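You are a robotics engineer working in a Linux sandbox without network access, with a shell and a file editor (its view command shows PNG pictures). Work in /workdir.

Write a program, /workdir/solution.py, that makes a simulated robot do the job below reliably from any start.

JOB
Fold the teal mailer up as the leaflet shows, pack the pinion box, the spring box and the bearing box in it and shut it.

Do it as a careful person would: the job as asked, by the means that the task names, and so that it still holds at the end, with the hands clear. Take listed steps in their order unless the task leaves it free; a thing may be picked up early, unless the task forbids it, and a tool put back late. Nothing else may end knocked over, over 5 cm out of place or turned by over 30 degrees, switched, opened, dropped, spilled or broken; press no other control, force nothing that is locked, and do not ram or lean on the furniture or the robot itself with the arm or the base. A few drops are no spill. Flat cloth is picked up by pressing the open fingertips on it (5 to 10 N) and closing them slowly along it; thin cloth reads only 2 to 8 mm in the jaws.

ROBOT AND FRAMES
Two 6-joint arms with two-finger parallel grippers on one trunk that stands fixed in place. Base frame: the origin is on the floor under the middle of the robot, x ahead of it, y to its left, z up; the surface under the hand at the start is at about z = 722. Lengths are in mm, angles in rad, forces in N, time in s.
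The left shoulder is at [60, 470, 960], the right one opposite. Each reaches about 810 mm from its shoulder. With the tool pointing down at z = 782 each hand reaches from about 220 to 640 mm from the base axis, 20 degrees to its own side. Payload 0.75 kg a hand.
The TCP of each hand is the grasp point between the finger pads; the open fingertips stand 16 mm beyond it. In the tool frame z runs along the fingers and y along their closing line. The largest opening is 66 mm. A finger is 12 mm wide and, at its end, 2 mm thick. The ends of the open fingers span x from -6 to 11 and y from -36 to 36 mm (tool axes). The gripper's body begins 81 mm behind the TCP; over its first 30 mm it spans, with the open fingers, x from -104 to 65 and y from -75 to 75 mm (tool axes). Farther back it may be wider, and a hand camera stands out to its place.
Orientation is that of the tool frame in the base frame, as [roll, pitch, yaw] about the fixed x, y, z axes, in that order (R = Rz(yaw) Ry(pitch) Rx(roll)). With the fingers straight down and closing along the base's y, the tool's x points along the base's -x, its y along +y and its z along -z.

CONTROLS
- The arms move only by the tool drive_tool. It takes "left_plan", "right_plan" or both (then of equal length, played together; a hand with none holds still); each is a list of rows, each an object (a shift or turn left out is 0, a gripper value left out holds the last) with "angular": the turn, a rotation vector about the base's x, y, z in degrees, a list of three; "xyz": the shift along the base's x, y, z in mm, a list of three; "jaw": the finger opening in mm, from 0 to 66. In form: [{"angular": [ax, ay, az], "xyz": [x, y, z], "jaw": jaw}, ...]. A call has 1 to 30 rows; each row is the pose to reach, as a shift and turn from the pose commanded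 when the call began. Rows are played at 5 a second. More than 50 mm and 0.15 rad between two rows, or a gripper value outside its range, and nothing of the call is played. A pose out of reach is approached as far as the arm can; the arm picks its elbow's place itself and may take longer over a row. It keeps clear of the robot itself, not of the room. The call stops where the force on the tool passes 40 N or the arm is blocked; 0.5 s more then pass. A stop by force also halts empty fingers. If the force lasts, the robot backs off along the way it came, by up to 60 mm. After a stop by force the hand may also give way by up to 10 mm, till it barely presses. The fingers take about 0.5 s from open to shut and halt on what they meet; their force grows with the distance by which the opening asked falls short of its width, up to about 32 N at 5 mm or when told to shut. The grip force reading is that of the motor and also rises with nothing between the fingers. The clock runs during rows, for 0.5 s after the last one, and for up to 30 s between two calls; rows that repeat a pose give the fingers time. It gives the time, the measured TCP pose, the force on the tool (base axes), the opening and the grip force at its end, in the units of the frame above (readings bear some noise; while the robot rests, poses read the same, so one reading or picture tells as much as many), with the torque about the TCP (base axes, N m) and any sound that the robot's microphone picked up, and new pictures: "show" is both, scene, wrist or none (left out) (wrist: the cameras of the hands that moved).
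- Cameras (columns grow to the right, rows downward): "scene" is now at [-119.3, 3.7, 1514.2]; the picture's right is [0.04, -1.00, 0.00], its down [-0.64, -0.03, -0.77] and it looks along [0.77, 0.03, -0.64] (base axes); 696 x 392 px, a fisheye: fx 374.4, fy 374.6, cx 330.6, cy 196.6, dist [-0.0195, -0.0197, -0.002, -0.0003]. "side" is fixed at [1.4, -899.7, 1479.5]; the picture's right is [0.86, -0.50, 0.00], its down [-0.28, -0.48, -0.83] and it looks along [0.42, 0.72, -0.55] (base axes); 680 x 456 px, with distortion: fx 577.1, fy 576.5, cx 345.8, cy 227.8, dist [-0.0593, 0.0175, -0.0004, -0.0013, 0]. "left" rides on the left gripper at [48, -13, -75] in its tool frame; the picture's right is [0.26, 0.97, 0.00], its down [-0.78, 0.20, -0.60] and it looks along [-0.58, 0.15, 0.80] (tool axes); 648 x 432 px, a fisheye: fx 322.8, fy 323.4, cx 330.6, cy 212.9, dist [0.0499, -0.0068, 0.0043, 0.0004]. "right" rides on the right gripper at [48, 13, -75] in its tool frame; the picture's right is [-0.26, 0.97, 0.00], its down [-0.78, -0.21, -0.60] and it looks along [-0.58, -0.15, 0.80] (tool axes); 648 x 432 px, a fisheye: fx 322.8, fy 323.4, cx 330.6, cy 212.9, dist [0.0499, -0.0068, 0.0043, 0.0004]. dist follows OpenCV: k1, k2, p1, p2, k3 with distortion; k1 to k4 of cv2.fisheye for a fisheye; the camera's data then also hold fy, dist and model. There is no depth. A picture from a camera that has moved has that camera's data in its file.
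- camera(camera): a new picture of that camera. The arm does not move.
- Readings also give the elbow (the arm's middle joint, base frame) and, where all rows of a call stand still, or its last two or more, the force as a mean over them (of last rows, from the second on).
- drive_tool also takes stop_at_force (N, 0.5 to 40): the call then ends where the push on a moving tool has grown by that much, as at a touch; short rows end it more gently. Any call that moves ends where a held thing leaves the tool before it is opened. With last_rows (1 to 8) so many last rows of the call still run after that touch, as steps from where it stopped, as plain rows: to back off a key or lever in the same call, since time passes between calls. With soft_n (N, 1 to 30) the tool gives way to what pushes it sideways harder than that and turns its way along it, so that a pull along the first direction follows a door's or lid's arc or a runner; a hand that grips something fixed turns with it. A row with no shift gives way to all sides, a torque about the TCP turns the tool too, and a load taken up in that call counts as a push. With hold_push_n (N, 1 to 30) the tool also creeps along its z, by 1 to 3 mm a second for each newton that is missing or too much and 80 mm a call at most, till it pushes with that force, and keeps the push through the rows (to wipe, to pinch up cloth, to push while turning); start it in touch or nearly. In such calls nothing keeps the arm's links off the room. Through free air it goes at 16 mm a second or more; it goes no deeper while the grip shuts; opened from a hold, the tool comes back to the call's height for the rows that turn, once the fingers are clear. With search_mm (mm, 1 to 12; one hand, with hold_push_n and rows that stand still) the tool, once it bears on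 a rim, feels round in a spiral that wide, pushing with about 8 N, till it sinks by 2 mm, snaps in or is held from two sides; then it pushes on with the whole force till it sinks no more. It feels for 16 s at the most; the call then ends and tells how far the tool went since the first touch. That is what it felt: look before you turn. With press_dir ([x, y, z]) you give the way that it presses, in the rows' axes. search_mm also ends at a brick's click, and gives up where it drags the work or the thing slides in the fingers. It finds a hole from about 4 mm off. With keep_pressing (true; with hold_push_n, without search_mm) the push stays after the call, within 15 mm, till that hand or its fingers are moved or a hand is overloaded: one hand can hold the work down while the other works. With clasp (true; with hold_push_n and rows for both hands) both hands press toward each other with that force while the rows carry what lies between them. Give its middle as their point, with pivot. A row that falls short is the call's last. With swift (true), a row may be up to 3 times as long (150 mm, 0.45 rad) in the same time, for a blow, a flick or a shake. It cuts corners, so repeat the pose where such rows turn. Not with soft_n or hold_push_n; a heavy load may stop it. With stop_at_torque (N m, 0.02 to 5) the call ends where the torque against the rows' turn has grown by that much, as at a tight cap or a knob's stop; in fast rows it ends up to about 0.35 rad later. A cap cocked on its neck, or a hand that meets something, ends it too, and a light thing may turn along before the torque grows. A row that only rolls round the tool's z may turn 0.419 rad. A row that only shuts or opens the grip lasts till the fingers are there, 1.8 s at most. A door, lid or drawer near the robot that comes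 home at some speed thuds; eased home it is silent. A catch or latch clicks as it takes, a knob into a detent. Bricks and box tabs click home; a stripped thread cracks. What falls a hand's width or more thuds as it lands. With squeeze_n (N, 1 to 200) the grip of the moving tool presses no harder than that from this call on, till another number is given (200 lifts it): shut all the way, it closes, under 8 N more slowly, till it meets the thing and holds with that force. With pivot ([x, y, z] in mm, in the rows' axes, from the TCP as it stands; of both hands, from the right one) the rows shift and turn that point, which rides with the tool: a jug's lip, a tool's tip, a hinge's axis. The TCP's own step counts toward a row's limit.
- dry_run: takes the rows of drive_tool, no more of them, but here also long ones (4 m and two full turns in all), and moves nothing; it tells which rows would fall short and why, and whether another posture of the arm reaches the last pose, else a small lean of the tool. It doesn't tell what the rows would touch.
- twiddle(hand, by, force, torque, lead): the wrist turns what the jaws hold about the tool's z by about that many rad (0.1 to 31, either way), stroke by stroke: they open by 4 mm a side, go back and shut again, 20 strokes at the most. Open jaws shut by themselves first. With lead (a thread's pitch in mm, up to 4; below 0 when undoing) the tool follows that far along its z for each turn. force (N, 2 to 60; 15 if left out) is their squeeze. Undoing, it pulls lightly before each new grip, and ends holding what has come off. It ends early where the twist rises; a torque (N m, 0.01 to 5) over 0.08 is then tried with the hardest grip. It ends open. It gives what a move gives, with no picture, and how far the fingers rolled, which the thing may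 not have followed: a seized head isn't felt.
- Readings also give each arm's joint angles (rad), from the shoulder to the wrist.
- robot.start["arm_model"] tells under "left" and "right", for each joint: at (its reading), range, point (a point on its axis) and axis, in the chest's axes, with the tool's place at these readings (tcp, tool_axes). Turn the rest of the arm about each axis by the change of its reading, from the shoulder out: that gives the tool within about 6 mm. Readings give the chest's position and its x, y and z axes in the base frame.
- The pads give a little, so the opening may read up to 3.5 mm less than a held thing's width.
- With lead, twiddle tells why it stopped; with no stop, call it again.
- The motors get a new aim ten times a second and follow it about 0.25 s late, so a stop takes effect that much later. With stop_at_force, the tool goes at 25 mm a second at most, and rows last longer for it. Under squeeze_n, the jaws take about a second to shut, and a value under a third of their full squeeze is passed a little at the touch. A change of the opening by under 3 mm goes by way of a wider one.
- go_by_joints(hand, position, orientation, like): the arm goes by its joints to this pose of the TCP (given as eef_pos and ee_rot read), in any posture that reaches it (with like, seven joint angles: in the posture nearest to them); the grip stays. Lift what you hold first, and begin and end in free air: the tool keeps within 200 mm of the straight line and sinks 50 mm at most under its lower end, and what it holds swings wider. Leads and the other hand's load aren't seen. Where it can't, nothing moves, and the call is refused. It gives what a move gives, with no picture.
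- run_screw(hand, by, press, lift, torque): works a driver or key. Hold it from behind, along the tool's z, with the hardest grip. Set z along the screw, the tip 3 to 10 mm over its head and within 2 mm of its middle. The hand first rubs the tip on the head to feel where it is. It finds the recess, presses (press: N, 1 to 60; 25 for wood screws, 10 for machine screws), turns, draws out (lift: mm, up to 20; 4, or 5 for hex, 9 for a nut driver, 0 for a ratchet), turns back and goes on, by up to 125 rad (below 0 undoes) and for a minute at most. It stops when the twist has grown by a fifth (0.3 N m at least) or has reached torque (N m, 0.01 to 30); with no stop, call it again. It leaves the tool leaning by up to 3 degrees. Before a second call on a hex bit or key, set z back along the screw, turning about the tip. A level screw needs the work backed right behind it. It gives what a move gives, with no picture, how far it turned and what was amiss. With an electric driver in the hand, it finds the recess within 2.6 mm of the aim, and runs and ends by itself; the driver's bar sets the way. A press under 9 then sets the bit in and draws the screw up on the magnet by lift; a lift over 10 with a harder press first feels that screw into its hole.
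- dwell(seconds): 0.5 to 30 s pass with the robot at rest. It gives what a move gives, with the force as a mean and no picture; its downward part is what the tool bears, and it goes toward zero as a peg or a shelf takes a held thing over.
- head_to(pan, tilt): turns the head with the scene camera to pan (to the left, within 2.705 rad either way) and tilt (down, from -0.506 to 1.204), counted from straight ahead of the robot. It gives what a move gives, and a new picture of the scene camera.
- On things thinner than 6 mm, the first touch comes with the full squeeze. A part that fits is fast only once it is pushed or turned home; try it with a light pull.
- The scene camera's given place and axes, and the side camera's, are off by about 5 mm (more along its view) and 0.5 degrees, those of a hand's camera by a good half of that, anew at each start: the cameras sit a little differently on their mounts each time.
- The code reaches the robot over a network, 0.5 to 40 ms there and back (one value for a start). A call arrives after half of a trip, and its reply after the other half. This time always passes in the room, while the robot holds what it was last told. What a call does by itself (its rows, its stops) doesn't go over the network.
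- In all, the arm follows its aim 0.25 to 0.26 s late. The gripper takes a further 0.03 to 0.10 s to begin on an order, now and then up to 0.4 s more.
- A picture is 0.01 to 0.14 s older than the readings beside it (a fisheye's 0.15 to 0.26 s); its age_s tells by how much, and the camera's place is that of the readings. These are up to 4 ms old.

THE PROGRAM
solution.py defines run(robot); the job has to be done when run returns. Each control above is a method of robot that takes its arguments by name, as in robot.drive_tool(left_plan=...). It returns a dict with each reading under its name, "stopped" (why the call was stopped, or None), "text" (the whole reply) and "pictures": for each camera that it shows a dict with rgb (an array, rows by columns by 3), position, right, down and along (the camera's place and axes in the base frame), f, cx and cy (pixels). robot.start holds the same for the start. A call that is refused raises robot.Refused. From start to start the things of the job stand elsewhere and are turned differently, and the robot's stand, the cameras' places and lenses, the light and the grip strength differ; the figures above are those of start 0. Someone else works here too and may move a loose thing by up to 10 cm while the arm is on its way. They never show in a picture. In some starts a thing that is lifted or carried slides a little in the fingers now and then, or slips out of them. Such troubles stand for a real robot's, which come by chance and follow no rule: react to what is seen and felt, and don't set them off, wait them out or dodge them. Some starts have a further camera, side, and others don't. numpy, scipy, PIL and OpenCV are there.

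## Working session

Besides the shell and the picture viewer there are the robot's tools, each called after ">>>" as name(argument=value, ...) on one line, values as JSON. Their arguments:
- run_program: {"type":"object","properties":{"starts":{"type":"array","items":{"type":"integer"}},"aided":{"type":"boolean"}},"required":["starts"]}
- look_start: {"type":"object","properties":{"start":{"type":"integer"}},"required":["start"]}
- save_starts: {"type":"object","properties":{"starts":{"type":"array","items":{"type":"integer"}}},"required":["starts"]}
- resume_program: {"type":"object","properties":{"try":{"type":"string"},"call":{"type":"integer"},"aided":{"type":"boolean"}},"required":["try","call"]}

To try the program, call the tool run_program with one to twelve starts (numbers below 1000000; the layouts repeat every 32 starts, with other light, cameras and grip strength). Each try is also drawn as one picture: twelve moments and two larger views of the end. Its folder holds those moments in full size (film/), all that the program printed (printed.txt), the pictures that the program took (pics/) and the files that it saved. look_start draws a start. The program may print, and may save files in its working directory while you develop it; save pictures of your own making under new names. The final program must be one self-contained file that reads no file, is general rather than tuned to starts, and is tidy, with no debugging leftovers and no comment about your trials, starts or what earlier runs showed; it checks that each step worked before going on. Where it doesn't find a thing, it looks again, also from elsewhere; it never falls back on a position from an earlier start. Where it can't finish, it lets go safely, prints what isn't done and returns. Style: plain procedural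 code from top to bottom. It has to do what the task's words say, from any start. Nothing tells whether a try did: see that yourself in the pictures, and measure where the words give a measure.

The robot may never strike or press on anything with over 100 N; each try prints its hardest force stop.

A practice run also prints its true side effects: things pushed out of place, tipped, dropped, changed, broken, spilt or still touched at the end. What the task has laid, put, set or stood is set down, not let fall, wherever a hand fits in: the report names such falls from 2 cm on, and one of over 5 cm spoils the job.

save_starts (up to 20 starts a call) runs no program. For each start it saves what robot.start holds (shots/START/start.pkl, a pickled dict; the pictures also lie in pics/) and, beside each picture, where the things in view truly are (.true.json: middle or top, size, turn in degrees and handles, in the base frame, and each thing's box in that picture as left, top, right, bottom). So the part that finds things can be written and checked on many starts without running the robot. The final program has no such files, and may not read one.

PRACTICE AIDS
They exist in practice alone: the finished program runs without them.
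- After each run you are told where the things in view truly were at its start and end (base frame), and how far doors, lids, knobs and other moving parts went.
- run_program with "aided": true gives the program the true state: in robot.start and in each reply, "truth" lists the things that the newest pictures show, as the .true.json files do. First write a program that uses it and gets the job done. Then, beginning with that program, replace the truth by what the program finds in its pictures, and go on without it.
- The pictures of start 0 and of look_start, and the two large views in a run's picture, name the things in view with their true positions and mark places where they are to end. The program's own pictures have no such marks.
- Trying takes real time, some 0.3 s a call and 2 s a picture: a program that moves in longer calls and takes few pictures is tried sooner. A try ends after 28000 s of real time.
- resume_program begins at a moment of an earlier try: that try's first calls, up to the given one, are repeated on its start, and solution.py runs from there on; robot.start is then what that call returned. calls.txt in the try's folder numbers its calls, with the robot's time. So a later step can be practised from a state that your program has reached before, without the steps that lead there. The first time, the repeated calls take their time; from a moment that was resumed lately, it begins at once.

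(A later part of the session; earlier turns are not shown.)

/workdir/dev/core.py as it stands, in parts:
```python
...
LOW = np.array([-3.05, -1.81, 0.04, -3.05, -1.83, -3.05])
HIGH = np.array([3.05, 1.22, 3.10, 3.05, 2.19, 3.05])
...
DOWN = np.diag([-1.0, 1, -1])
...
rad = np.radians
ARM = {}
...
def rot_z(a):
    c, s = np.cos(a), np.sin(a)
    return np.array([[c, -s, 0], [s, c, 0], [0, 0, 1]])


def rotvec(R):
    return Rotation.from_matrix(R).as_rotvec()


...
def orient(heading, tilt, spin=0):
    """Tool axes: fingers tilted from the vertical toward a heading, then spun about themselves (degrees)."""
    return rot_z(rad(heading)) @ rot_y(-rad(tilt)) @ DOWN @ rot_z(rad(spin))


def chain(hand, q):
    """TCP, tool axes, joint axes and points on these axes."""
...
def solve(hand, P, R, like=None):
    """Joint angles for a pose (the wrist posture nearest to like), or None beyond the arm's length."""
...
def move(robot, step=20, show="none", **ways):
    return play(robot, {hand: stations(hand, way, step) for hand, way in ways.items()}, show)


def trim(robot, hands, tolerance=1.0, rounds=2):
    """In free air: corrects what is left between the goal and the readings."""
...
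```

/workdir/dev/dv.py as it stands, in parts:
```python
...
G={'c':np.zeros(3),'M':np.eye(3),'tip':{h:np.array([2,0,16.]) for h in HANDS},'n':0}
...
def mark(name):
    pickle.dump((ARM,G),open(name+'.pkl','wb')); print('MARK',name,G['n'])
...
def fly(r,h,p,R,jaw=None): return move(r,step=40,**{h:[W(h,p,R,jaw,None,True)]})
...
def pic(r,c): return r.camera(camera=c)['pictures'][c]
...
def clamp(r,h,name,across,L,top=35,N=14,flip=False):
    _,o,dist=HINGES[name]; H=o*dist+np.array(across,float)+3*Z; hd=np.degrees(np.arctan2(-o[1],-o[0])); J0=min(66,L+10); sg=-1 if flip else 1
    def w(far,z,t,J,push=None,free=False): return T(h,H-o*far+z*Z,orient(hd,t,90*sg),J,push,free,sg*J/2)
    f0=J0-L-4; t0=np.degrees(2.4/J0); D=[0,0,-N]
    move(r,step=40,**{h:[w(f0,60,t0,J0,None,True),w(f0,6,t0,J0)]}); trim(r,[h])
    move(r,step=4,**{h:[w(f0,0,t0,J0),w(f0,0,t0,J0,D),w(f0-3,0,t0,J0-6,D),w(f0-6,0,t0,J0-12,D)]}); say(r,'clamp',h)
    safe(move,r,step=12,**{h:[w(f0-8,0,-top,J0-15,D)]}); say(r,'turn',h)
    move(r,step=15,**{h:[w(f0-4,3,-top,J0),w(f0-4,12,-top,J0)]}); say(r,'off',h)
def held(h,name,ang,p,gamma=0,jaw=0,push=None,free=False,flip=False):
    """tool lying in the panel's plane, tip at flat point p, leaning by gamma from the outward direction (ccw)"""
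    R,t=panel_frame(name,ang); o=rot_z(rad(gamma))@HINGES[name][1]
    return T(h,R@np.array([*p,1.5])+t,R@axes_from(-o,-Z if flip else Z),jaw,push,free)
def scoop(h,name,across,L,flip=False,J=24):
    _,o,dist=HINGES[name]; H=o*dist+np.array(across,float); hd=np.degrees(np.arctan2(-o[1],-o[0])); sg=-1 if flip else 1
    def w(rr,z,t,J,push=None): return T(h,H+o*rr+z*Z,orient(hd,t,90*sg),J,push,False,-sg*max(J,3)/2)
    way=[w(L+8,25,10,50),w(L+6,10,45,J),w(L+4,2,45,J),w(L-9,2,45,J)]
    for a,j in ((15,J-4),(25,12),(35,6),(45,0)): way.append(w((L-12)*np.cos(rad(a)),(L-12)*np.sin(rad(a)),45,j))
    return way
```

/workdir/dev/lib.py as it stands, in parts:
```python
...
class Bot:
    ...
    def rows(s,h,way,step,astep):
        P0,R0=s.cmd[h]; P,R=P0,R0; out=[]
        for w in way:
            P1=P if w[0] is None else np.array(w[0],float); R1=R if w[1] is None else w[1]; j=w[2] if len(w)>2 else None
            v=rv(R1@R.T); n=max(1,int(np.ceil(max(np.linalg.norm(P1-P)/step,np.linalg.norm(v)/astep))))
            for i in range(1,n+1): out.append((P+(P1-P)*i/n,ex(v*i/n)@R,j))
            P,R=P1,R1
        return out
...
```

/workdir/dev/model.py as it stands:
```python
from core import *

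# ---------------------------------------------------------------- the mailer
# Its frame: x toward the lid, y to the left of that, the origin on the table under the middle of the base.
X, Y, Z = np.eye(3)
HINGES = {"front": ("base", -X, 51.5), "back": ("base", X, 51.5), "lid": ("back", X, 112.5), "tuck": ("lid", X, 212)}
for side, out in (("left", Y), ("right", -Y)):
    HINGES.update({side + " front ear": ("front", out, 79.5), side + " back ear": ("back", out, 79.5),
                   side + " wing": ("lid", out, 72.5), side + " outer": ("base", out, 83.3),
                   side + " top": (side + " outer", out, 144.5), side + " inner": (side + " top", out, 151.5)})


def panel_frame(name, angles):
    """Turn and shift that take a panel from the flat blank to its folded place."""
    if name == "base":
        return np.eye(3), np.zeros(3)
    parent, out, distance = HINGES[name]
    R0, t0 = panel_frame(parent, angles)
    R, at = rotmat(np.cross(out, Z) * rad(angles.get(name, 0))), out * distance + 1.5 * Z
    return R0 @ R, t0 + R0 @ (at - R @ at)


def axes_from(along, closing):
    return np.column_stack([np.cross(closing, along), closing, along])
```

>>> run_program(starts=[7], aided=true)

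```text
start 7: the program crashed; ended at 18 s after 9 calls; force stops 0; side effects: none; picture: runs/019_start7/film.png
truly, at the start (base frame, mm): teal mailer middle [361.0, 133.0, 723.0], turned -87.0 degrees; pinion box middle [329.0, -163.0, 734.0], turned -90.0 degrees; teal mailer inside top [365.0, 134.0, 725.0], turned -87.0 degrees; spring box middle [409.0, -164.0, 734.0], turned -90.0 degrees; bearing box middle [487.0, -165.0, 734.0], turned -90.0 degrees; order tray middle [409.0, -164.0, 728.0], turned -90.0 degrees; teal mailer right inner wall middle [372.0, -47.0, 723.0], turned to -0.0 degrees (shut 90.0, open 0.0); green club t-shirt middle [417.0, -344.0, 748.0], its own corners (two of the hem, then the upper outer ends) [[523.0, -395.0, 724.0], [429.0, -300.0, 724.0], [426.0, -331.0, 728.0], [461.0, -433.0, 723.0]], the middle of its top edge [351.0, -328.0, 726.0], 22% lying open; teal mailer right wall top middle [370.0, -14.0, 723.0], turned to -0.0 degrees (shut 90.0, open 0.0); teal mailer right outer wall middle [368.0, 20.0, 723.0], turned to -0.0 degrees (shut 90.0, open 0.0); teal mailer front wall middle [280.0, 129.0, 723.0], turned to 0.0 degrees (shut 90.0, open 0.0); teal mailer right back ear middle [448.0, 36.0, 723.0], turned to 0.0 degrees (shut 90.0, open 0.0); teal mailer right front ear middle [287.0, 27.0, 723.0], turned to -0.0 degrees (shut 90.0, open 0.0); teal mailer left front ear middle [275.0, 231.0, 723.0], turned to -0.0 degrees (shut 90.0, open 0.0); teal mailer back wall middle [443.0, 138.0, 723.0], turned to -0.0 degrees (shut 90.0, open 0.0); teal mailer left outer wall middle [355.0, 247.0, 723.0], turned to -0.0 degrees (shut 90.0, open 0.0)
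truly, at the end (base frame, mm): teal mailer middle [363.0, 131.0, 724.0], turned -87.0 degrees; pinion box middle [329.0, -163.0, 734.0], turned -90.0 degrees; teal mailer inside top [367.0, 132.0, 725.0], turned -87.0 degrees; spring box middle [409.0, -164.0, 734.0], turned -90.0 degrees; bearing box middle [487.0, -165.0, 734.0], turned -90.0 degrees; teal mailer left back ear middle [437.0, 238.0, 729.0], turned to 14.4 degrees (shut 90.0, open 0.0); teal mailer left outer wall middle [356.0, 245.0, 724.0], turned to 0.6 degrees (shut 90.0, open 0.0); teal mailer left lid wing middle [519.0, 235.0, 724.0], turned to 0.4 degrees (shut 90.0, open 0.0); teal mailer back wall middle [445.0, 136.0, 723.0], turned to 0.1 degrees (shut 90.0, open 0.0); teal mailer left wall top middle [354.0, 279.0, 724.0], turned to -0.1 degrees (shut 90.0, open 0.0); teal mailer left inner wall middle [352.0, 312.0, 725.0], turned to -0.0 degrees (shut 90.0, open 0.0); teal mailer lid middle [525.0, 141.0, 724.0], turned to 0.2 degrees (shut 90.0, open 0.0); teal mailer left front ear middle [276.0, 229.0, 724.0], turned to -0.0 degrees (shut 90.0, open 0.0); teal mailer front wall middle [281.0, 126.0, 724.0], turned to -0.0 degrees (shut 90.0, open 0.0); teal mailer tuck flap middle [601.0, 146.0, 724.0], turned to -0.0 degrees (shut 90.0, open 0.0); teal mailer right back ear middle [449.0, 34.0, 724.0], turned to 0.1 degrees (shut 90.0, open 0.0)
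truly, parts that move: teal mailer right inner wall turns from 90 (shut) to 0 (open) degrees: -0 at the start, -0 to -0 on the way, -0 at the end; teal mailer right wall top turns from 90 (shut) to 0 (open) degrees: -0 at the start, -0 to -0 on the way, -0 at the end; teal mailer right outer wall turns from 90 (shut) to 0 (open) degrees: -0 at the start, -0 to -0 on the way, -0 at the end; teal mailer front wall turns from 90 (shut) to 0 (open) degrees: 0 at the start, 0 to 0 on the way, -0 at the end; teal mailer right back ear turns from 90 (shut) to 0 (open) degrees: 0 at the start, 0 to 0.1 on the way, 0.1 at the end; teal mailer right front ear turns from 90 (shut) to 0 (open) degrees: -0 at the start, -0 to -0 on the way, -0 at the end; teal mailer left front ear turns from 90 (shut) to 0 (open) degrees: -0 at the start, -0 to -0 on the way, -0 at the end; teal mailer back wall turns from 90 (shut) to 0 (open) degrees: -0 at the start, -0 to 0.2 on the way, 0.1 at the end
clamp [77.4 79.   3.2] F [ 0 -1 16] j51  box(0,0,0) 
turn [76.8 80.6  4.4] F [-6  5 18] j47 LBE=40 box(1,-0,0) 
off [78.5 76.  17. ] F [ 9 -9 -6] j59 LBE=14 box(2,-2,0) 
MARK a 9
Traceback (most recent call last):
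  File "solution.py", line 8, in run
    move(r,step=15,left=way[:3]); say(r,'pre',h)
    ~~~~^^^^^^^^^^^^^^^^^^^^^^^^
  File "/workdir/dev/core.py", line 190, in move
    return play(robot, {hand: stations(hand, way, step) for hand, way in ways.items()}, show)
                              ~~~~~~~~^^^^^^^^^^^^^^^^^
  File "/workdir/dev/core.py", line 144, in stations
    q = q0 + (q1 - q0) * t if free else joints_for(hand, P0 + (P1 - P0) * t, rotmat(turn * t) @ R0, q)
                                        ~~~~~~~~~~^^^^^^^^^^^^^^^^^^^^^^^^^^^^^^^^^^^^^^^^^^^^^^^^^^^^
  File "/workdir/dev/core.py", line 124, in joints_for
    raise Trouble("the %s hand cannot reach %s" % (hand, np.round(P)))
core.Trouble: the left hand cannot reach [431. 257. 762.]
```

```bash
cd /workdir; cat > dev/off.py <<'E'
"""offline: walks rows without a robot and reports margins"""
import core, dv
from dv import *
def cloud(J):
    P=[]
    for x in (-22,22):
        for y in (-75,0,75):
            for z in (-78,-103): P.append((x,y,z))
    for x,ys,zs in ((62,(-33,33),(-75,-97)),(-115,(-21,21),(-97,-145)),(-60,(-21,21),(-97,-145))):
        P+=[(x,y,z) for y in ys for z in zs]
    for z in (-130,-200,-230): P+=[(35*np.cos(a),35*np.sin(a),z) for a in np.arange(8)*np.pi/4]
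    return np.array(P,float)
CL=cloud(0); LOG=[]
def fake_play(robot,rows,show='none',**o):
    for h,rs in rows.items():
        for q,j,p in rs:
            P,R=chain(h,q)[:2]; C=CL@R.T+P
            deck=np.max([C[:,0]-150,C[:,2]-900],0).min()
            LOG.append((h,q,C[:,2].min()-722,deck,np.abs(q-ARM[h]['goal']).max()))
            ARM[h].update(goal=q,read=q,jaw=j,push=p)
core.play=fake_play; core.trim=lambda *a,**k:None; dv.trim=core.trim
def reset(c,yaw):
    LOG.clear(); G['c']=np.array([*c,722.]); G['M']=rot_z(rad(yaw))
    for h,s in (('left',1),('right',-1)):
        q=solve(h,np.array([330.,125*s,1000]),DOWN); ARM[h]=dict(offset=np.zeros(6),goal=q,read=q,jaw=66.,push=np.zeros(3))
def report(skip=0):
    L=LOG[skip:]; Q=np.array([l[1] for l in L])
    return 'lim%.2f q5 %.2f tab%.0f deck%.0f dq%.2f'%(np.minimum(Q-LOW,HIGH-Q).min(),np.abs(Q[:,4]).min(),min(l[2] for l in L),min(l[3] for l in L),max(l[4] for l in L))
dv.say=lambda *a,**k:None
E
cat > /tmp/o1.py <<'E'
import sys; sys.path.insert(0,'/workdir/dev')
from off import *
h='left'
def wall(E,sx,flip):
    w='back' if sx>0 else 'front'
    clamp(None,h,E,[77*sx,0,0],49.5,flip=flip); 
    move(None,step=15,left=scoop(h,E,[77*sx,0,0],49.5,flip))
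    move(None,step=12,left=[held(h,E,{E:a},(77*sx,117),flip=flip) for a in (60,75,90,55)]); a=report(12); n=len(LOG)
    move(None,step=12,left=[held(h,E,{E:ep,w:th},(85*sx,96),-45*sx,flip=flip) for th,ep in ((0,55),(15,52),(30,42),(60,15),(90,0),(115,-5),(135,-14),(143,-16),(90,0))])
    return a+' | '+report(n)
for E,sx in (('left back ear',1),('left front ear',-1)):
  for c in ((375,150),):
    for yaw in (-45,-20,0,20,45,70):
        for flip in (False,True):
            reset(c,yaw)
            try: s=wall(E,sx,flip)
            except Trouble as e: s='FAIL %d '%len(LOG)+str(e)[-22:]
            print(E,c,yaw,int(flip),s)
E
python3 /tmp/o1.py
```

```text
   TROUBLE the left hand cannot reach [500. 169. 742.]
left back ear (375, 150) -45 0 FAIL 29 reach [500. 169. 743.]
left back ear (375, 150) -45 1 FAIL 25 reach [526. 189. 754.]
left back ear (375, 150) -20 0 FAIL 48 reach [484. 230. 767.]
left back ear (375, 150) -20 1 FAIL 57 reach [495. 213. 753.]
left back ear (375, 150) 0 0 FAIL 45 reach [450. 269. 765.]
left back ear (375, 150) 0 1 FAIL 57 reach [473. 245. 745.]
left back ear (375, 150) 20 0 FAIL 42 reach [404. 291. 762.]
left back ear (375, 150) 20 1 FAIL 57 reach [381. 265. 768.]
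left back ear (375, 150) 45 0 FAIL 58 reach [365. 266. 776.]
left back ear (375, 150) 45 1 FAIL 58 reach [337. 261. 770.]
left back ear (375, 150) 70 0 FAIL 68 reach [302. 262. 762.]
left back ear (375, 150) 70 1 FAIL 47 reach [323. 253. 776.]
   TROUBLE the left hand cannot reach [389. 276. 744.]
left front ear (375, 150) -45 0 FAIL 29 reach [390. 277. 746.]
left front ear (375, 150) -45 1 FAIL 61 reach [436. 241. 756.]
left front ear (375, 150) -20 0 FAIL 48 reach [339. 283. 767.]
left front ear (375, 150) -20 1 lim0.57 q5 0.51 tab24 deck99 dq0.24 | lim0.29 q5 0.60 tab14 deck20 dq0.30
left front ear (375, 150) 0 0 FAIL 44 reach [296. 269. 765.]
left front ear (375, 150) 0 1 FAIL 57 reach [288. 251. 755.]
left front ear (375, 150) 20 0 FAIL 61 reach [272. 202. 776.]
left front ear (375, 150) 20 1 FAIL 57 reach [263. 223. 762.]
left front ear (375, 150) 45 0 FAIL 72 reach [264. 188. 770.]
left front ear (375, 150) 45 1 FAIL 43 reach [259. 160. 776.]
left front ear (375, 150) 70 0 FAIL 68 reach [260. 144. 768.]
left front ear (375, 150) 70 1 FAIL 27 reach [234. 121. 762.]
```

```bash
cd /workdir; cat > /tmp/o2.py <<'E'
import sys; sys.path.insert(0,'/workdir/dev')
from off import *
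np.set_printoptions(precision=0)
h='left'
for E,sx,yaw in (('left back ear',1,0),('left back ear',1,25),('left back ear',1,60),('left front ear',-1,-20),('left front ear',-1,-50)):
    w='back' if sx>0 else 'front'
    reset((375,150),yaw); print(E,yaw)
    out=[]
    for nm,ang,p,g in [('e%d'%a,{E:a},(77*sx,117),0) for a in (125,90,45)]+[('w%d'%th,{E:ep,w:th},(85*sx,96),-45*sx) for th,ep in ((0,55),(30,42),(60,15),(90,0),(115,-5),(143,-16))]:
        P,R=held(h,E,ang,p,g)[:2]; q=solve(h,P,R,like=np.array([1,0,1,0,1.5,0])); out.append(nm+str(np.degrees(q[3:]).astype(int) if q is not None else None))
    print('  ',' '.join(out))
E
python3 /tmp/o2.py
```

```text
left back ear 0
   e125[ -24   88 -128] e90[   0   50 -148] e45[ 67  48 134] w0[ 36 104 175] w30[ 39  70 141] w60[55 58 87] w90[71 47 41] w115[104  40  -9] w143[136  49 -64]
left back ear 25
   e125[ -13   91 -111] e90[   0   44 -123] e45[-69 -37 -69] w0[ 47  77 169] w30[ 58  49 137] w60[87 42 72] w90[116  36  18] w115[159  43 -31] w143[  8 -58 110]
left back ear 60
   e125[  2  87 -85] e90[  0  37 -82] e45[ 14 -46 -89] w0[-91 -54 -33] w30[-54 -33 -72] w60[168  44  43] w90[-158   42   -1] w115[-120   44  -41] w143[-96  53 -80]
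left front ear -20
   e125[ -29   65 -122] e90[   0   36 -160] e45[ 59  53 118] w0[159  67  38] w30[107  34 104] w60[-102  -46  -15] w90[  58   54 -145] w115[  45   69 -111] w143[ 39  85 -77]
left front ear -50
   e125[ -49   48 -135] e90[  0  41 162] e45[ 34  78 123] w0[96 52 59] w30[ 56  50 126] w60[ 44  68 176] w90[  35   80 -142] w115[  28   97 -112] w143[ 26 118 -78]
```

```bash
cd /workdir
cat > dev/job.py <<'E'
from model import *

BOX = {}


def frame_point(p):
    return BOX["at"] + BOX["axes"] @ np.array(p, float)


def tip_to(p, R, jaw=None, push=None, finger=0.0, free=False):
    """A leg that takes a fingertip (finger mm along the closing line) to p, all in the mailer's frame."""
    R = BOX["axes"] @ R
    return (frame_point(p) - R @ [2, finger, 16], R, jaw, None if push is None else BOX["axes"] @ push, free)


def heading_of(v):
    return np.degrees(np.arctan2(v[1], v[0]))


def clamp_lift(robot, name, across, length, flip=1, top=38):
    """One finger presses at the hinge, the other on the flap's edge; rolling the hand tips the flap up."""
    _, out, distance = HINGES[name]
    hinge, span = out * distance + np.array(across, float) + 3 * Z, min(66, length + 10)
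    inside, level, press = span - length - 4, np.degrees(2.4 / span), -14 * Z

    def leg(slid, lift, tilt, jaw, push=None, free=False):
        return tip_to(hinge - out * (inside - slid) + lift * Z, orient(heading_of(-out), tilt, 90 * flip),
                      jaw, push, flip * jaw / 2, free)

    move(robot, step=40, left=[leg(0, 70, level, span, None, True), leg(0, 6, level, span)])
    trim(robot, ["left"])
    move(robot, step=4, left=[leg(0, 0, level, span), leg(0, 0, level, span, press),
                              leg(3, 0, level, span - 6, press), leg(6, 0, level, span - 12, press)])
    try:
        move(robot, step=12, left=[leg(8, 0, -top, span - 15, press)])
    except Trouble as e:
        print("clamp", e)
    move(robot, step=15, left=[leg(4, 3, -top, span), leg(4, 15, -top, span), leg(10, 60, 0, span)])


def carry(robot, grip, goal, yaw):
    """Slides the gripped mailer over the table; grip is the leg's arguments in the mailer's frame."""
    start, yaw0, way = BOX["at"], BOX["yaw"], []
    for t in np.arange(1, 13) / 12:
        set_frame(start + (np.array([*goal, start[2]]) - start) * t, yaw0 + (yaw - yaw0) * t)
        way.append(tip_to(*grip))
    move(robot, step=14, left=way)


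def set_frame(at, yaw):
    BOX.update(at=np.array(at, float), yaw=yaw, axes=rot_z(rad(yaw)))


def drag_by_ear(robot, goal, yaw, flip=1):
    R, p = orient(0, 0, 90 * flip), np.array([81.7, 102, 3])
    move(robot, step=40, left=[tip_to(p + 50 * Z, R, 66, free=True), tip_to(p + 5 * Z, R)])
    trim(robot, ["left"])
    move(robot, step=4, left=[tip_to(p, R, 66, -Z), tip_to(p, R, 50, -Z), tip_to(p, R, 50, -Z)])
    carry(robot, (p + 5 * Z, R), goal, yaw)
    move(robot, step=20, left=[tip_to(p + 4 * Z, R, 66), tip_to(p + 4 * Z, R, 66), tip_to(p + 70 * Z, R)])


def hold(robot, p, heading=70, tilt=45, spin=90, force=14):
    """The right hand presses the mailer on the table with its shut fingertips."""
    R, p = orient(heading, tilt, spin), np.array([*p, 4.0])
    move(robot, step=40, right=[tip_to(p + 70 * Z - 30 * R[:, 2], R, 0, free=True), tip_to(p + 8 * Z, R)])
    move(robot, step=5, right=[tip_to(p, R), tip_to(p, R, push=-force * Z)])
    BOX["hold"] = p, R


def unhold(robot, away=60):
    p, R = BOX["hold"]
    move(robot, step=20, right=[tip_to(p + 6 * Z, R), tip_to(p + 15 * Z - away * R[:, 2], R)])


def on_arc(name, across, radius, angle, off=1.5):
    """A point on the outer face of a panel that is hinged to the base."""
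    _, out, distance = HINGES[name]
    c, s = np.cos(rad(angle)), np.sin(rad(angle))
    return out * (distance + radius * c + off * s) + np.array(across, float) + Z * (1.5 + radius * s - off * c)


def front_wall(robot, flip=1, y=30):
    def leg(p, tilt, push=None, free=False):
        return tip_to(p, orient(0, tilt, 90 * flip), 66, push, -33 * flip, free)
    arc = lambda r, a: on_arc("front", y * Y, r, a)
    move(robot, step=40, left=[leg([-120, y, 60], 25, free=True), leg([-120, y, 6], 25)])
    trim(robot, ["left"])
    move(robot, step=6, left=[leg([-117, y, 2], 25), leg(arc(55, 2), 25), leg(arc(54, 12), 25)])
    say(robot, 'under', 'left')
    move(robot, step=10, left=[leg(arc(r, a), 25) for r, a in ((52, 25), (49, 40), (46, 60), (45, 80))])
    say(robot, 'mid', 'left')
    move(robot, step=10, left=[leg(arc(45, a), 25) for a in (100, 120, 135, 143)] + [leg(arc(45, 143), 25, [2, 0, -3])])
    say(robot, 'over', 'left')
    move(robot, step=15, left=[leg(arc(45, a), 25) for a in (120, 95, 70)] + [leg([-95, y, 110], 15)])
    say(robot, 'back', 'left')


def back_wall_up(robot, spin=0):
    R = orient(-125, 35, spin)
    arc = lambda r, a, y=40: on_arc("back", y * Y, r, a)
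    move(robot, step=40, left=[tip_to([276, 52, 70], R, 0, free=True), tip_to([276, 52, 8], R)])
    trim(robot, ["left"])
    move(robot, step=6, left=[tip_to([272, 48, 4], R), tip_to([260, 40, 4], R), tip_to(arc(200, 5), R)])
    say(robot, 'under', 'left')
    for r, a in ((188, 15), (175, 30), (160, 50), (140, 75), (110, 90), (75, 90), (48, 90), (48, 105)):
        move(robot, step=15, left=[tip_to(arc(r, a), R)])
        say(robot, 'r%d a%d' % (r, a), 'left')
    move(robot, step=15, left=[tip_to(arc(50, a), R) for a in (80, 55, 35)])
    say(robot, 'back', 'left')


def back_wall_over(robot, spin=0):
    R = orient(-125, 35, spin)
    arc = lambda r, a, y=40: on_arc("back", y * Y, r, a)
    move(robot, step=10, left=[tip_to(arc(47, a), R) for a in (55, 75, 95, 115, 130, 143)] + [tip_to(arc(47, 143), R, push=[-2, 0, -3])])
    say(robot, 'over', 'left')
    move(robot, step=15, left=[tip_to(arc(47, a), R) for a in (120, 95, 70)] + [tip_to([140, 90, 70], R), tip_to([140, 200, 150], R)])
    say(robot, 'back', 'left')


def say(*a): pass
E
cat >> dev/dv.py <<'E'
import job
_frame=frame
def frame(r):
    _frame(r); y=np.degrees(rotvec(G['M'])[2]); y0=job.BOX.get('yaw',0); job.set_frame(G['c'],y+360*round((y0-y)/360)); G['BOX']=job.BOX
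_say=say
def say(r,t,h='right'):
    if 'at' in job.BOX: G['c'],G['M']=job.BOX['at'],job.BOX['axes']
    G['tip'][h]=np.array([2,0,16.]); _say(r,t,h)
job.say=say
_init=init
def init(robot,cal,resume=None):
    r=_init(robot,cal,resume)
    if resume and 'BOX' in G: job.BOX.update(G['BOX']); G['BOX']=job.BOX
    return r
E
cat >> dev/off.py <<'E'
import job
job.say=dv.say; job.trim=core.trim
_reset=reset
def reset(c,yaw):
    _reset(c,yaw); job.set_frame([*c,722],yaw)
def check(label,c,yaw,f,*a,skip=None,**k):
    reset(c,yaw)
    try: f(None,*a,**k); s=report(len(LOG)//3 if skip is None else skip)
    except Trouble as e: s='FAIL %d '%len(LOG)+str(e)[-18:]
    return '%s: %s'%(label,s)
E
cat > /tmp/o1.py <<'E'
import sys; sys.path.insert(0,'/workdir/dev')
from off import *
from job import *
for c,yaw in (((365,165),25),((365,130),25),((365,215),25)):
    print(c,yaw)
    for f in (1,-1):
        print(' ',f,check('tuck',c,yaw,clamp_lift,'tuck',[0,30,0],54.5,f),'|',check('front',c,yaw,clamp_lift,'front',[0,30,0],61,f))
        print(' ',f,check('fw',c,yaw,front_wall,f),'|',check('drag',c,yaw,drag_by_ear,c,yaw,f))
    for s in (0,90,180,-90): print(' ',s,check('bw',c,yaw,back_wall_up,s),'|',check('hold',c,yaw,hold,(-30,-70),70,45,s),'|',check('hold2',c,yaw,hold,(25,-70),70,45,s))
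E
python3 /tmp/o1.py
```

```text
(365, 165) 25
clamp the left hand cannot reach [556. 289. 751.]
  1 tuck: FAIL 26 h [558. 290. 758.] | front: lim0.50 q5 0.61 tab47 deck41 dq0.19
  1 fw: lim0.66 q5 0.72 tab69 deck17 dq0.07 | drag: lim0.67 q5 0.62 tab94 deck170 dq0.12
  -1 tuck: lim0.25 q5 0.61 tab46 deck249 dq0.23 | front: FAIL 0 h [275. 158. 810.]
  -1 fw: lim0.04 q5 0.71 tab69 deck-10 dq0.12 | drag: lim0.56 q5 0.61 tab94 deck168 dq0.08
  0 bw: lim0.15 q5 0.75 tab44 deck167 dq0.12 | hold: lim0.21 q5 0.56 tab26 deck120 dq0.11 | hold2: FAIL 22 h [418. 102. 739.]
  90 bw: lim0.15 q5 0.75 tab38 deck128 dq0.07 | hold: lim0.21 q5 0.57 tab17 deck136 dq0.11 | hold2: FAIL 11 h [420. 101. 737.]
  180 bw: lim0.15 q5 0.75 tab29 deck167 dq0.06 | hold: lim0.21 q5 0.56 tab1 deck125 dq0.08 | hold2: lim0.03 q5 0.70 tab1 deck157 dq0.08
  -90 bw: lim0.17 q5 0.75 tab38 deck180 dq0.06 | hold: FAIL 0 h [368.  56. 829.] | hold2: lim0.04 q5 0.70 tab17 deck136 dq0.12
(365, 130) 25
clamp the left hand cannot reach [556. 254. 751.]
  1 tuck: FAIL 26 h [558. 255. 758.] | front: lim0.46 q5 0.68 tab47 deck41 dq0.17
  1 fw: lim0.60 q5 0.79 tab69 deck17 dq0.06 | drag: lim0.64 q5 0.66 tab94 deck170 dq0.11
  -1 tuck: lim0.21 q5 0.68 tab46 deck249 dq0.20 | front: FAIL 0 h [275. 123. 810.]
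  -1 fw: lim0.06 q5 0.78 tab69 deck-8 dq0.12 | drag: lim0.48 q5 0.65 tab94 deck168 dq0.09
  0 bw: lim0.14 q5 0.73 tab44 deck167 dq0.12 | hold: lim0.28 q5 0.56 tab26 deck117 dq0.12 | hold2: lim0.13 q5 0.67 tab26 deck144 dq0.12
  90 bw: lim0.14 q5 0.72 tab38 deck128 dq0.07 | hold: lim0.28 q5 0.56 tab17 deck130 dq0.11 | hold2: lim0.13 q5 0.67 tab17 deck167 dq0.12
  180 bw: lim0.14 q5 0.73 tab29 deck167 dq0.05 | hold: lim0.28 q5 0.56 tab1 deck122 dq0.08 | hold2: lim0.13 q5 0.66 tab1 deck153 dq0.08
  -90 bw: lim0.17 q5 0.73 tab42 deck180 dq0.05 | hold: FAIL 0 h [368.  21. 829.] | hold2: FAIL 0 h [418.  45. 829.]
(365, 215) 25
clamp the left hand cannot reach [556. 339. 751.]
  1 tuck: FAIL 26 h [558. 340. 758.] | front: lim0.56 q5 0.52 tab47 deck41 dq0.22
  1 fw: lim0.74 q5 0.62 tab69 deck17 dq0.09 | drag: lim0.71 q5 0.57 tab94 deck170 dq0.12
  -1 tuck: lim0.30 q5 0.52 tab46 deck249 dq0.28 | front: lim0.08 q5 0.51 tab47 deck39 dq0.23
  -1 fw: FAIL 53 h [291. 216. 856.] | drag: lim0.68 q5 0.57 tab94 deck168 dq0.08
  0 bw: lim0.15 q5 0.79 tab44 deck167 dq0.12 | hold: lim0.07 q5 0.61 tab26 deck127 dq0.12 | hold2: FAIL 0 h [419. 138. 802.]
  90 bw: lim0.15 q5 0.79 tab38 deck128 dq0.06 | hold: lim0.07 q5 0.61 tab17 deck140 dq0.11 | hold2: FAIL 0 h [421. 137. 801.]
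  180 bw: lim0.15 q5 0.79 tab29 deck167 dq0.06 | hold: lim0.07 q5 0.60 tab1 deck132 dq0.08 | hold2: FAIL 0 h [420. 135. 799.]
  -90 bw: lim0.17 q5 0.79 tab38 deck180 dq0.06 | hold: lim0.08 q5 0.60 tab17 deck102 dq0.12 | hold2: FAIL 0 h [417. 137. 801.]
```

```bash
cd /workdir; python3 - <<'E'
import re
s=open('dev/job.py').read()
a=s.index('def front_wall('); b=s.index('def back_wall_up')
s=s[:a]+'''def front_leg(p, push=None, free=False):
    return tip_to(p, orient(0, 25, 90), 66, push, -33, free)


def front_wall_up(robot, y=30):
    leg, arc = front_leg, lambda r, a: on_arc("front", y * Y, r, a)
    move(robot, step=40, left=[leg([-120, y, 60], free=True), leg([-120, y, 6])])
    trim(robot, ["left"])
    move(robot, step=6, left=[leg([-117, y, 2]), leg(arc(55, 2)), leg(arc(54, 12))])
    say(robot, 'under', 'left')
    move(robot, step=10, left=[leg(arc(r, a)) for r, a in ((52, 25), (49, 40), (46, 60), (45, 80), (45, 92))])
    say(robot, 'mid', 'left')
    move(robot, step=15, left=[leg(arc(48, a)) for a in (70, 45, 28)])
    say(robot, 'back', 'left')


def front_wall_over(robot, y=30):
    leg, arc = front_leg, lambda r, a: on_arc("front", y * Y, r, a)
    move(robot, step=10, left=[leg(arc(45, a)) for a in (40, 60, 80, 100, 120, 135, 143)] + [leg(arc(45, 143), [2, 0, -3])])
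    say(robot, 'over', 'left')
    move(robot, step=15, left=[leg(arc(45, a)) for a in (120, 95, 70)] + [leg([-95, y, 110])])
    say(robot, 'back', 'left')


'''+s[b:]
s=s.replace('''([140, 90, 70], R), tip_to([140, 200, 150], R)])''','''([130, 90, 60], R), tip_to([130, 200, 120], R)])''')
s=s.replace('''    move(robot, step=10, left=[tip_to(arc(47, a), R) for a in (55, 75''','''    move(robot, step=30, left=[tip_to([130, 200, 130], R, 0, free=True), tip_to([150, 170, 25], R), tip_to([125, 60, 20], R)])
    say(robot, 'behind', 'left')
    move(robot, step=10, left=[tip_to(arc(47, a), R) for a in (30, 55, 75''')
open('dev/job.py','w').write(s)
E
cat > solution.py <<'E'
import sys; sys.path.insert(0,'/workdir/dev')
from dv import *
from job import *
from dv import say
def run(robot):
    r=init(robot,7); h='left'
    fly(r,'right',[0,-330,200],orient(70,20,0)); r.head_to(pan=0.2,tilt=0.95); frame(r)
    clamp_lift(r,'left back ear',[77,0,0],49.5); say(r,'ear',h); frame(r)
    drag_by_ear(r,(360,150),20); say(r,'dragged',h); frame(r); mark('a')
    clamp_lift(r,'front',[0,30,0],61); say(r,'front',h); frame(r)
    clamp_lift(r,'tuck',[0,30,0],54.5,-1); say(r,'tuck',h); frame(r)
    hold(r,(0,-72),72,45,90); say(r,'hold'); frame(r); mark('b'); pic(r,'side')
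    back_wall_up(r); pic(r,'side'); mark('c')
E
```

```text
(no output)
```

>>> run_program(starts=[7], aided=true)

```text
start 7: the program ran to its end; ended at 74 s after 44 calls; force stops 0; side effects: mailer is still touched; picture: runs/020_start7/film.png
truly, at the start (base frame, mm): teal mailer middle [361.0, 133.0, 723.0], turned -87.0 degrees; pinion box middle [329.0, -163.0, 734.0], turned -90.0 degrees; teal mailer inside top [365.0, 134.0, 725.0], turned -87.0 degrees; spring box middle [409.0, -164.0, 734.0], turned -90.0 degrees; bearing box middle [487.0, -165.0, 734.0], turned -90.0 degrees; order tray middle [409.0, -164.0, 728.0], turned -90.0 degrees; teal mailer right inner wall middle [372.0, -47.0, 723.0], turned to -0.0 degrees (shut 90.0, open 0.0); green club t-shirt middle [417.0, -344.0, 748.0], its own corners (two of the hem, then the upper outer ends) [[523.0, -395.0, 724.0], [429.0, -300.0, 724.0], [426.0, -331.0, 728.0], [461.0, -433.0, 723.0]], the middle of its top edge [351.0, -328.0, 726.0], 22% lying open; teal mailer right wall top middle [370.0, -14.0, 723.0], turned to -0.0 degrees (shut 90.0, open 0.0); teal mailer right outer wall middle [368.0, 20.0, 723.0], turned to -0.0 degrees (shut 90.0, open 0.0); teal mailer front wall middle [280.0, 129.0, 723.0], turned to 0.0 degrees (shut 90.0, open 0.0); teal mailer right back ear middle [448.0, 36.0, 723.0], turned to 0.0 degrees (shut 90.0, open 0.0); teal mailer right front ear middle [287.0, 27.0, 723.0], turned to -0.0 degrees (shut 90.0, open 0.0); teal mailer left front ear middle [275.0, 231.0, 723.0], turned to -0.0 degrees (shut 90.0, open 0.0); teal mailer back wall middle [443.0, 138.0, 723.0], turned to -0.0 degrees (shut 90.0, open 0.0); teal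 mailer left outer wall middle [355.0, 247.0, 723.0], turned to -0.0 degrees (shut 90.0, open 0.0)
truly, at the end (base frame, mm): teal mailer middle [355.0, 150.0, 723.0], turned -70.0 degrees; pinion box middle [329.0, -163.0, 734.0], turned -90.0 degrees; teal mailer inside top [359.0, 151.0, 725.0], turned -70.0 degrees; spring box middle [409.0, -164.0, 734.0], turned -90.0 degrees; bearing box middle [487.0, -165.0, 734.0], turned -90.0 degrees; teal mailer right outer wall middle [394.0, 43.0, 724.0], turned to 0.1 degrees (shut 90.0, open 0.0); teal mailer back wall middle [433.0, 178.0, 724.0], turned to 0.1 degrees (shut 90.0, open 0.0); teal mailer left back ear middle [397.0, 273.0, 729.0], turned to 13.7 degrees (shut 90.0, open 0.0); teal mailer right wall top middle [405.0, 11.0, 724.0], turned to 0.1 degrees (shut 90.0, open 0.0); teal mailer right front ear middle [315.0, 27.0, 730.0], turned to 0.8 degrees (shut 90.0, open 0.0); teal mailer right back ear middle [466.0, 81.0, 724.0], turned to 0.6 degrees (shut 90.0, open 0.0); teal mailer lid middle [508.0, 205.0, 724.0], turned to -0.1 degrees (shut 90.0, open 0.0); teal mailer left lid wing middle [477.0, 293.0, 724.0], turned to 0.4 degrees (shut 90.0, open 0.0); teal mailer right inner wall middle [416.0, -20.0, 724.0], turned to -0.0 degrees (shut 90.0, open 0.0); teal mailer front wall middle [279.0, 123.0, 730.0], turned to 13.2 degrees (shut 90.0, open 0.0); teal mailer left outer wall middle [317.0, 258.0, 724.0], turned to 0.0 degrees (shut 90.0, open 0.0)
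truly, parts that move: teal mailer right inner wall turns from 90 (shut) to 0 (open) degrees: -0 at the start, -0 to -0 on the way, -0 at the end; teal mailer right wall top turns from 90 (shut) to 0 (open) degrees: -0 at the start, -0 to 0.1 on the way, 0.1 at the end; teal mailer right outer wall turns from 90 (shut) to 0 (open) degrees: -0 at the start, -0 to 0.6 on the way, 0.1 at the end; teal mailer front wall turns from 90 (shut) to 0 (open) degrees: 0 at the start, 0 to 40.4 on the way, 13.2 at the end; teal mailer right back ear turns from 90 (shut) to 0 (open) degrees: 0 at the start, 0 to 0.6 on the way, 0.6 at the end; teal mailer right front ear turns from 90 (shut) to 0 (open) degrees: -0 at the start, -0 to 0.9 on the way, 0.8 at the end; teal mailer left front ear turns from 90 (shut) to 0 (open) degrees: -0 at the start, -0 to -0 on the way, 0 at the end; teal mailer back wall turns from 90 (shut) to 0 (open) degrees: -0 at the start, -0.1 to 0.1 on the way, 0.1 at the end
ear [ 80.9 113.4  66.1] F [ 9 -6 -4] j60 LBE=16 box(3,-3,-0) 
dragged [ 81.2 100.8  72.6] F [-1  0 -5] j66 LBE=14 box(-3,1,-1) 
MARK a 15
front [-92.6  27.9  64. ] F [ 3 -8 -4] j66 FW=13 LBE=14 box(2,0,0) 
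tuck [249.5  29.8  62.5] F [-13  11   1] j65 TF=4 LBE=14 box(-4,0,1) 
hold [  0.3 -73.    3.4] F [-5 -4 19] j0 TF=4 FW=13 box(0,0,-0) 
MARK b 29
under [246.4  36.3  14.8] F [16 -8 -7] j0 TF=4 FW=13 box(0,0,-0) 
r188 a15 [230.6  39.6  46.2] F [13 -8 -6] j0 TF=4 FW=13 box(0,0,-0) 
r175 a30 [200.2  38.5  85.9] F [12 -7 -4] j0 TF=4 FW=13 LBE=14 box(0,0,-0) 
r160 a50 [152.8  39.2 122.2] F [10 -6 -3] j0 FW=13 LBE=14 TF=4 box(0,0,-0) 
r140 a75 [ 87.4  39.6 134.9] F [ 9 -6 -3] j0 FW=13 LBE=14 box(0,0,-0) 
r110 a90 [ 50.9  40.8 109.7] F [ 8 -6 -4] j0 FW=13 LBE=14 box(0,0,-0) 
r75 a90 [50.3 41.1 73.7] F [ 3 -1  4] j0 LBE=14 FW=13 box(0,0,-0) 
r48 a90 [50.3 40.8 49. ] F [ 2 -1  4] j0 LBE=14 FW=13 box(0,0,-0) 
r48 a105 [37.9 41.3 47.5] F [ 7 -5 -6] j0 LBE=14 FW=13 box(0,0,-0) 
back [89.2 40.7 27. ] F [-8  4  4] j0 LBE=14 FW=13 box(0,0,-0) 
MARK c 44
```

```bash
cd /workdir; ls; ls dev runs; cat solution.py
```

```text
dev
pics
runs
shots
solution.py
start0
dev:
__pycache__
blank.png
cal1.pkl
calposes.py
core.py
dv.py
flat.py
job.py
kin.py
lib.py
model.py
mont.py
off.py
util.py

runs:
003_start0
004_start27
004_start7
005_start7
006_start7
007_start7
008_start7
009_start7
010_start7
011_start7
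012_start7
013_start7
014_start7
015_start7
016_start7
017_start7
018_start7
019_start7
020_start7
import sys; sys.path.insert(0,'/workdir/dev')
from dv import *
from job import *
from dv import say
def run(robot):
    r=init(robot,7); h='left'
    fly(r,'right',[0,-330,200],orient(70,20,0)); r.head_to(pan=0.2,tilt=0.95); frame(r)
    clamp_lift(r,'left back ear',[77,0,0],49.5); say(r,'ear',h); frame(r)
    drag_by_ear(r,(360,150),20); say(r,'dragged',h); frame(r); mark('a')
    clamp_lift(r,'front',[0,30,0],61); say(r,'front',h); frame(r)
    clamp_lift(r,'tuck',[0,30,0],54.5,-1); say(r,'tuck',h); frame(r)
    hold(r,(0,-72),72,45,90); say(r,'hold'); frame(r); mark('b'); pic(r,'side')
    back_wall_up(r); pic(r,'side'); mark('c')
```

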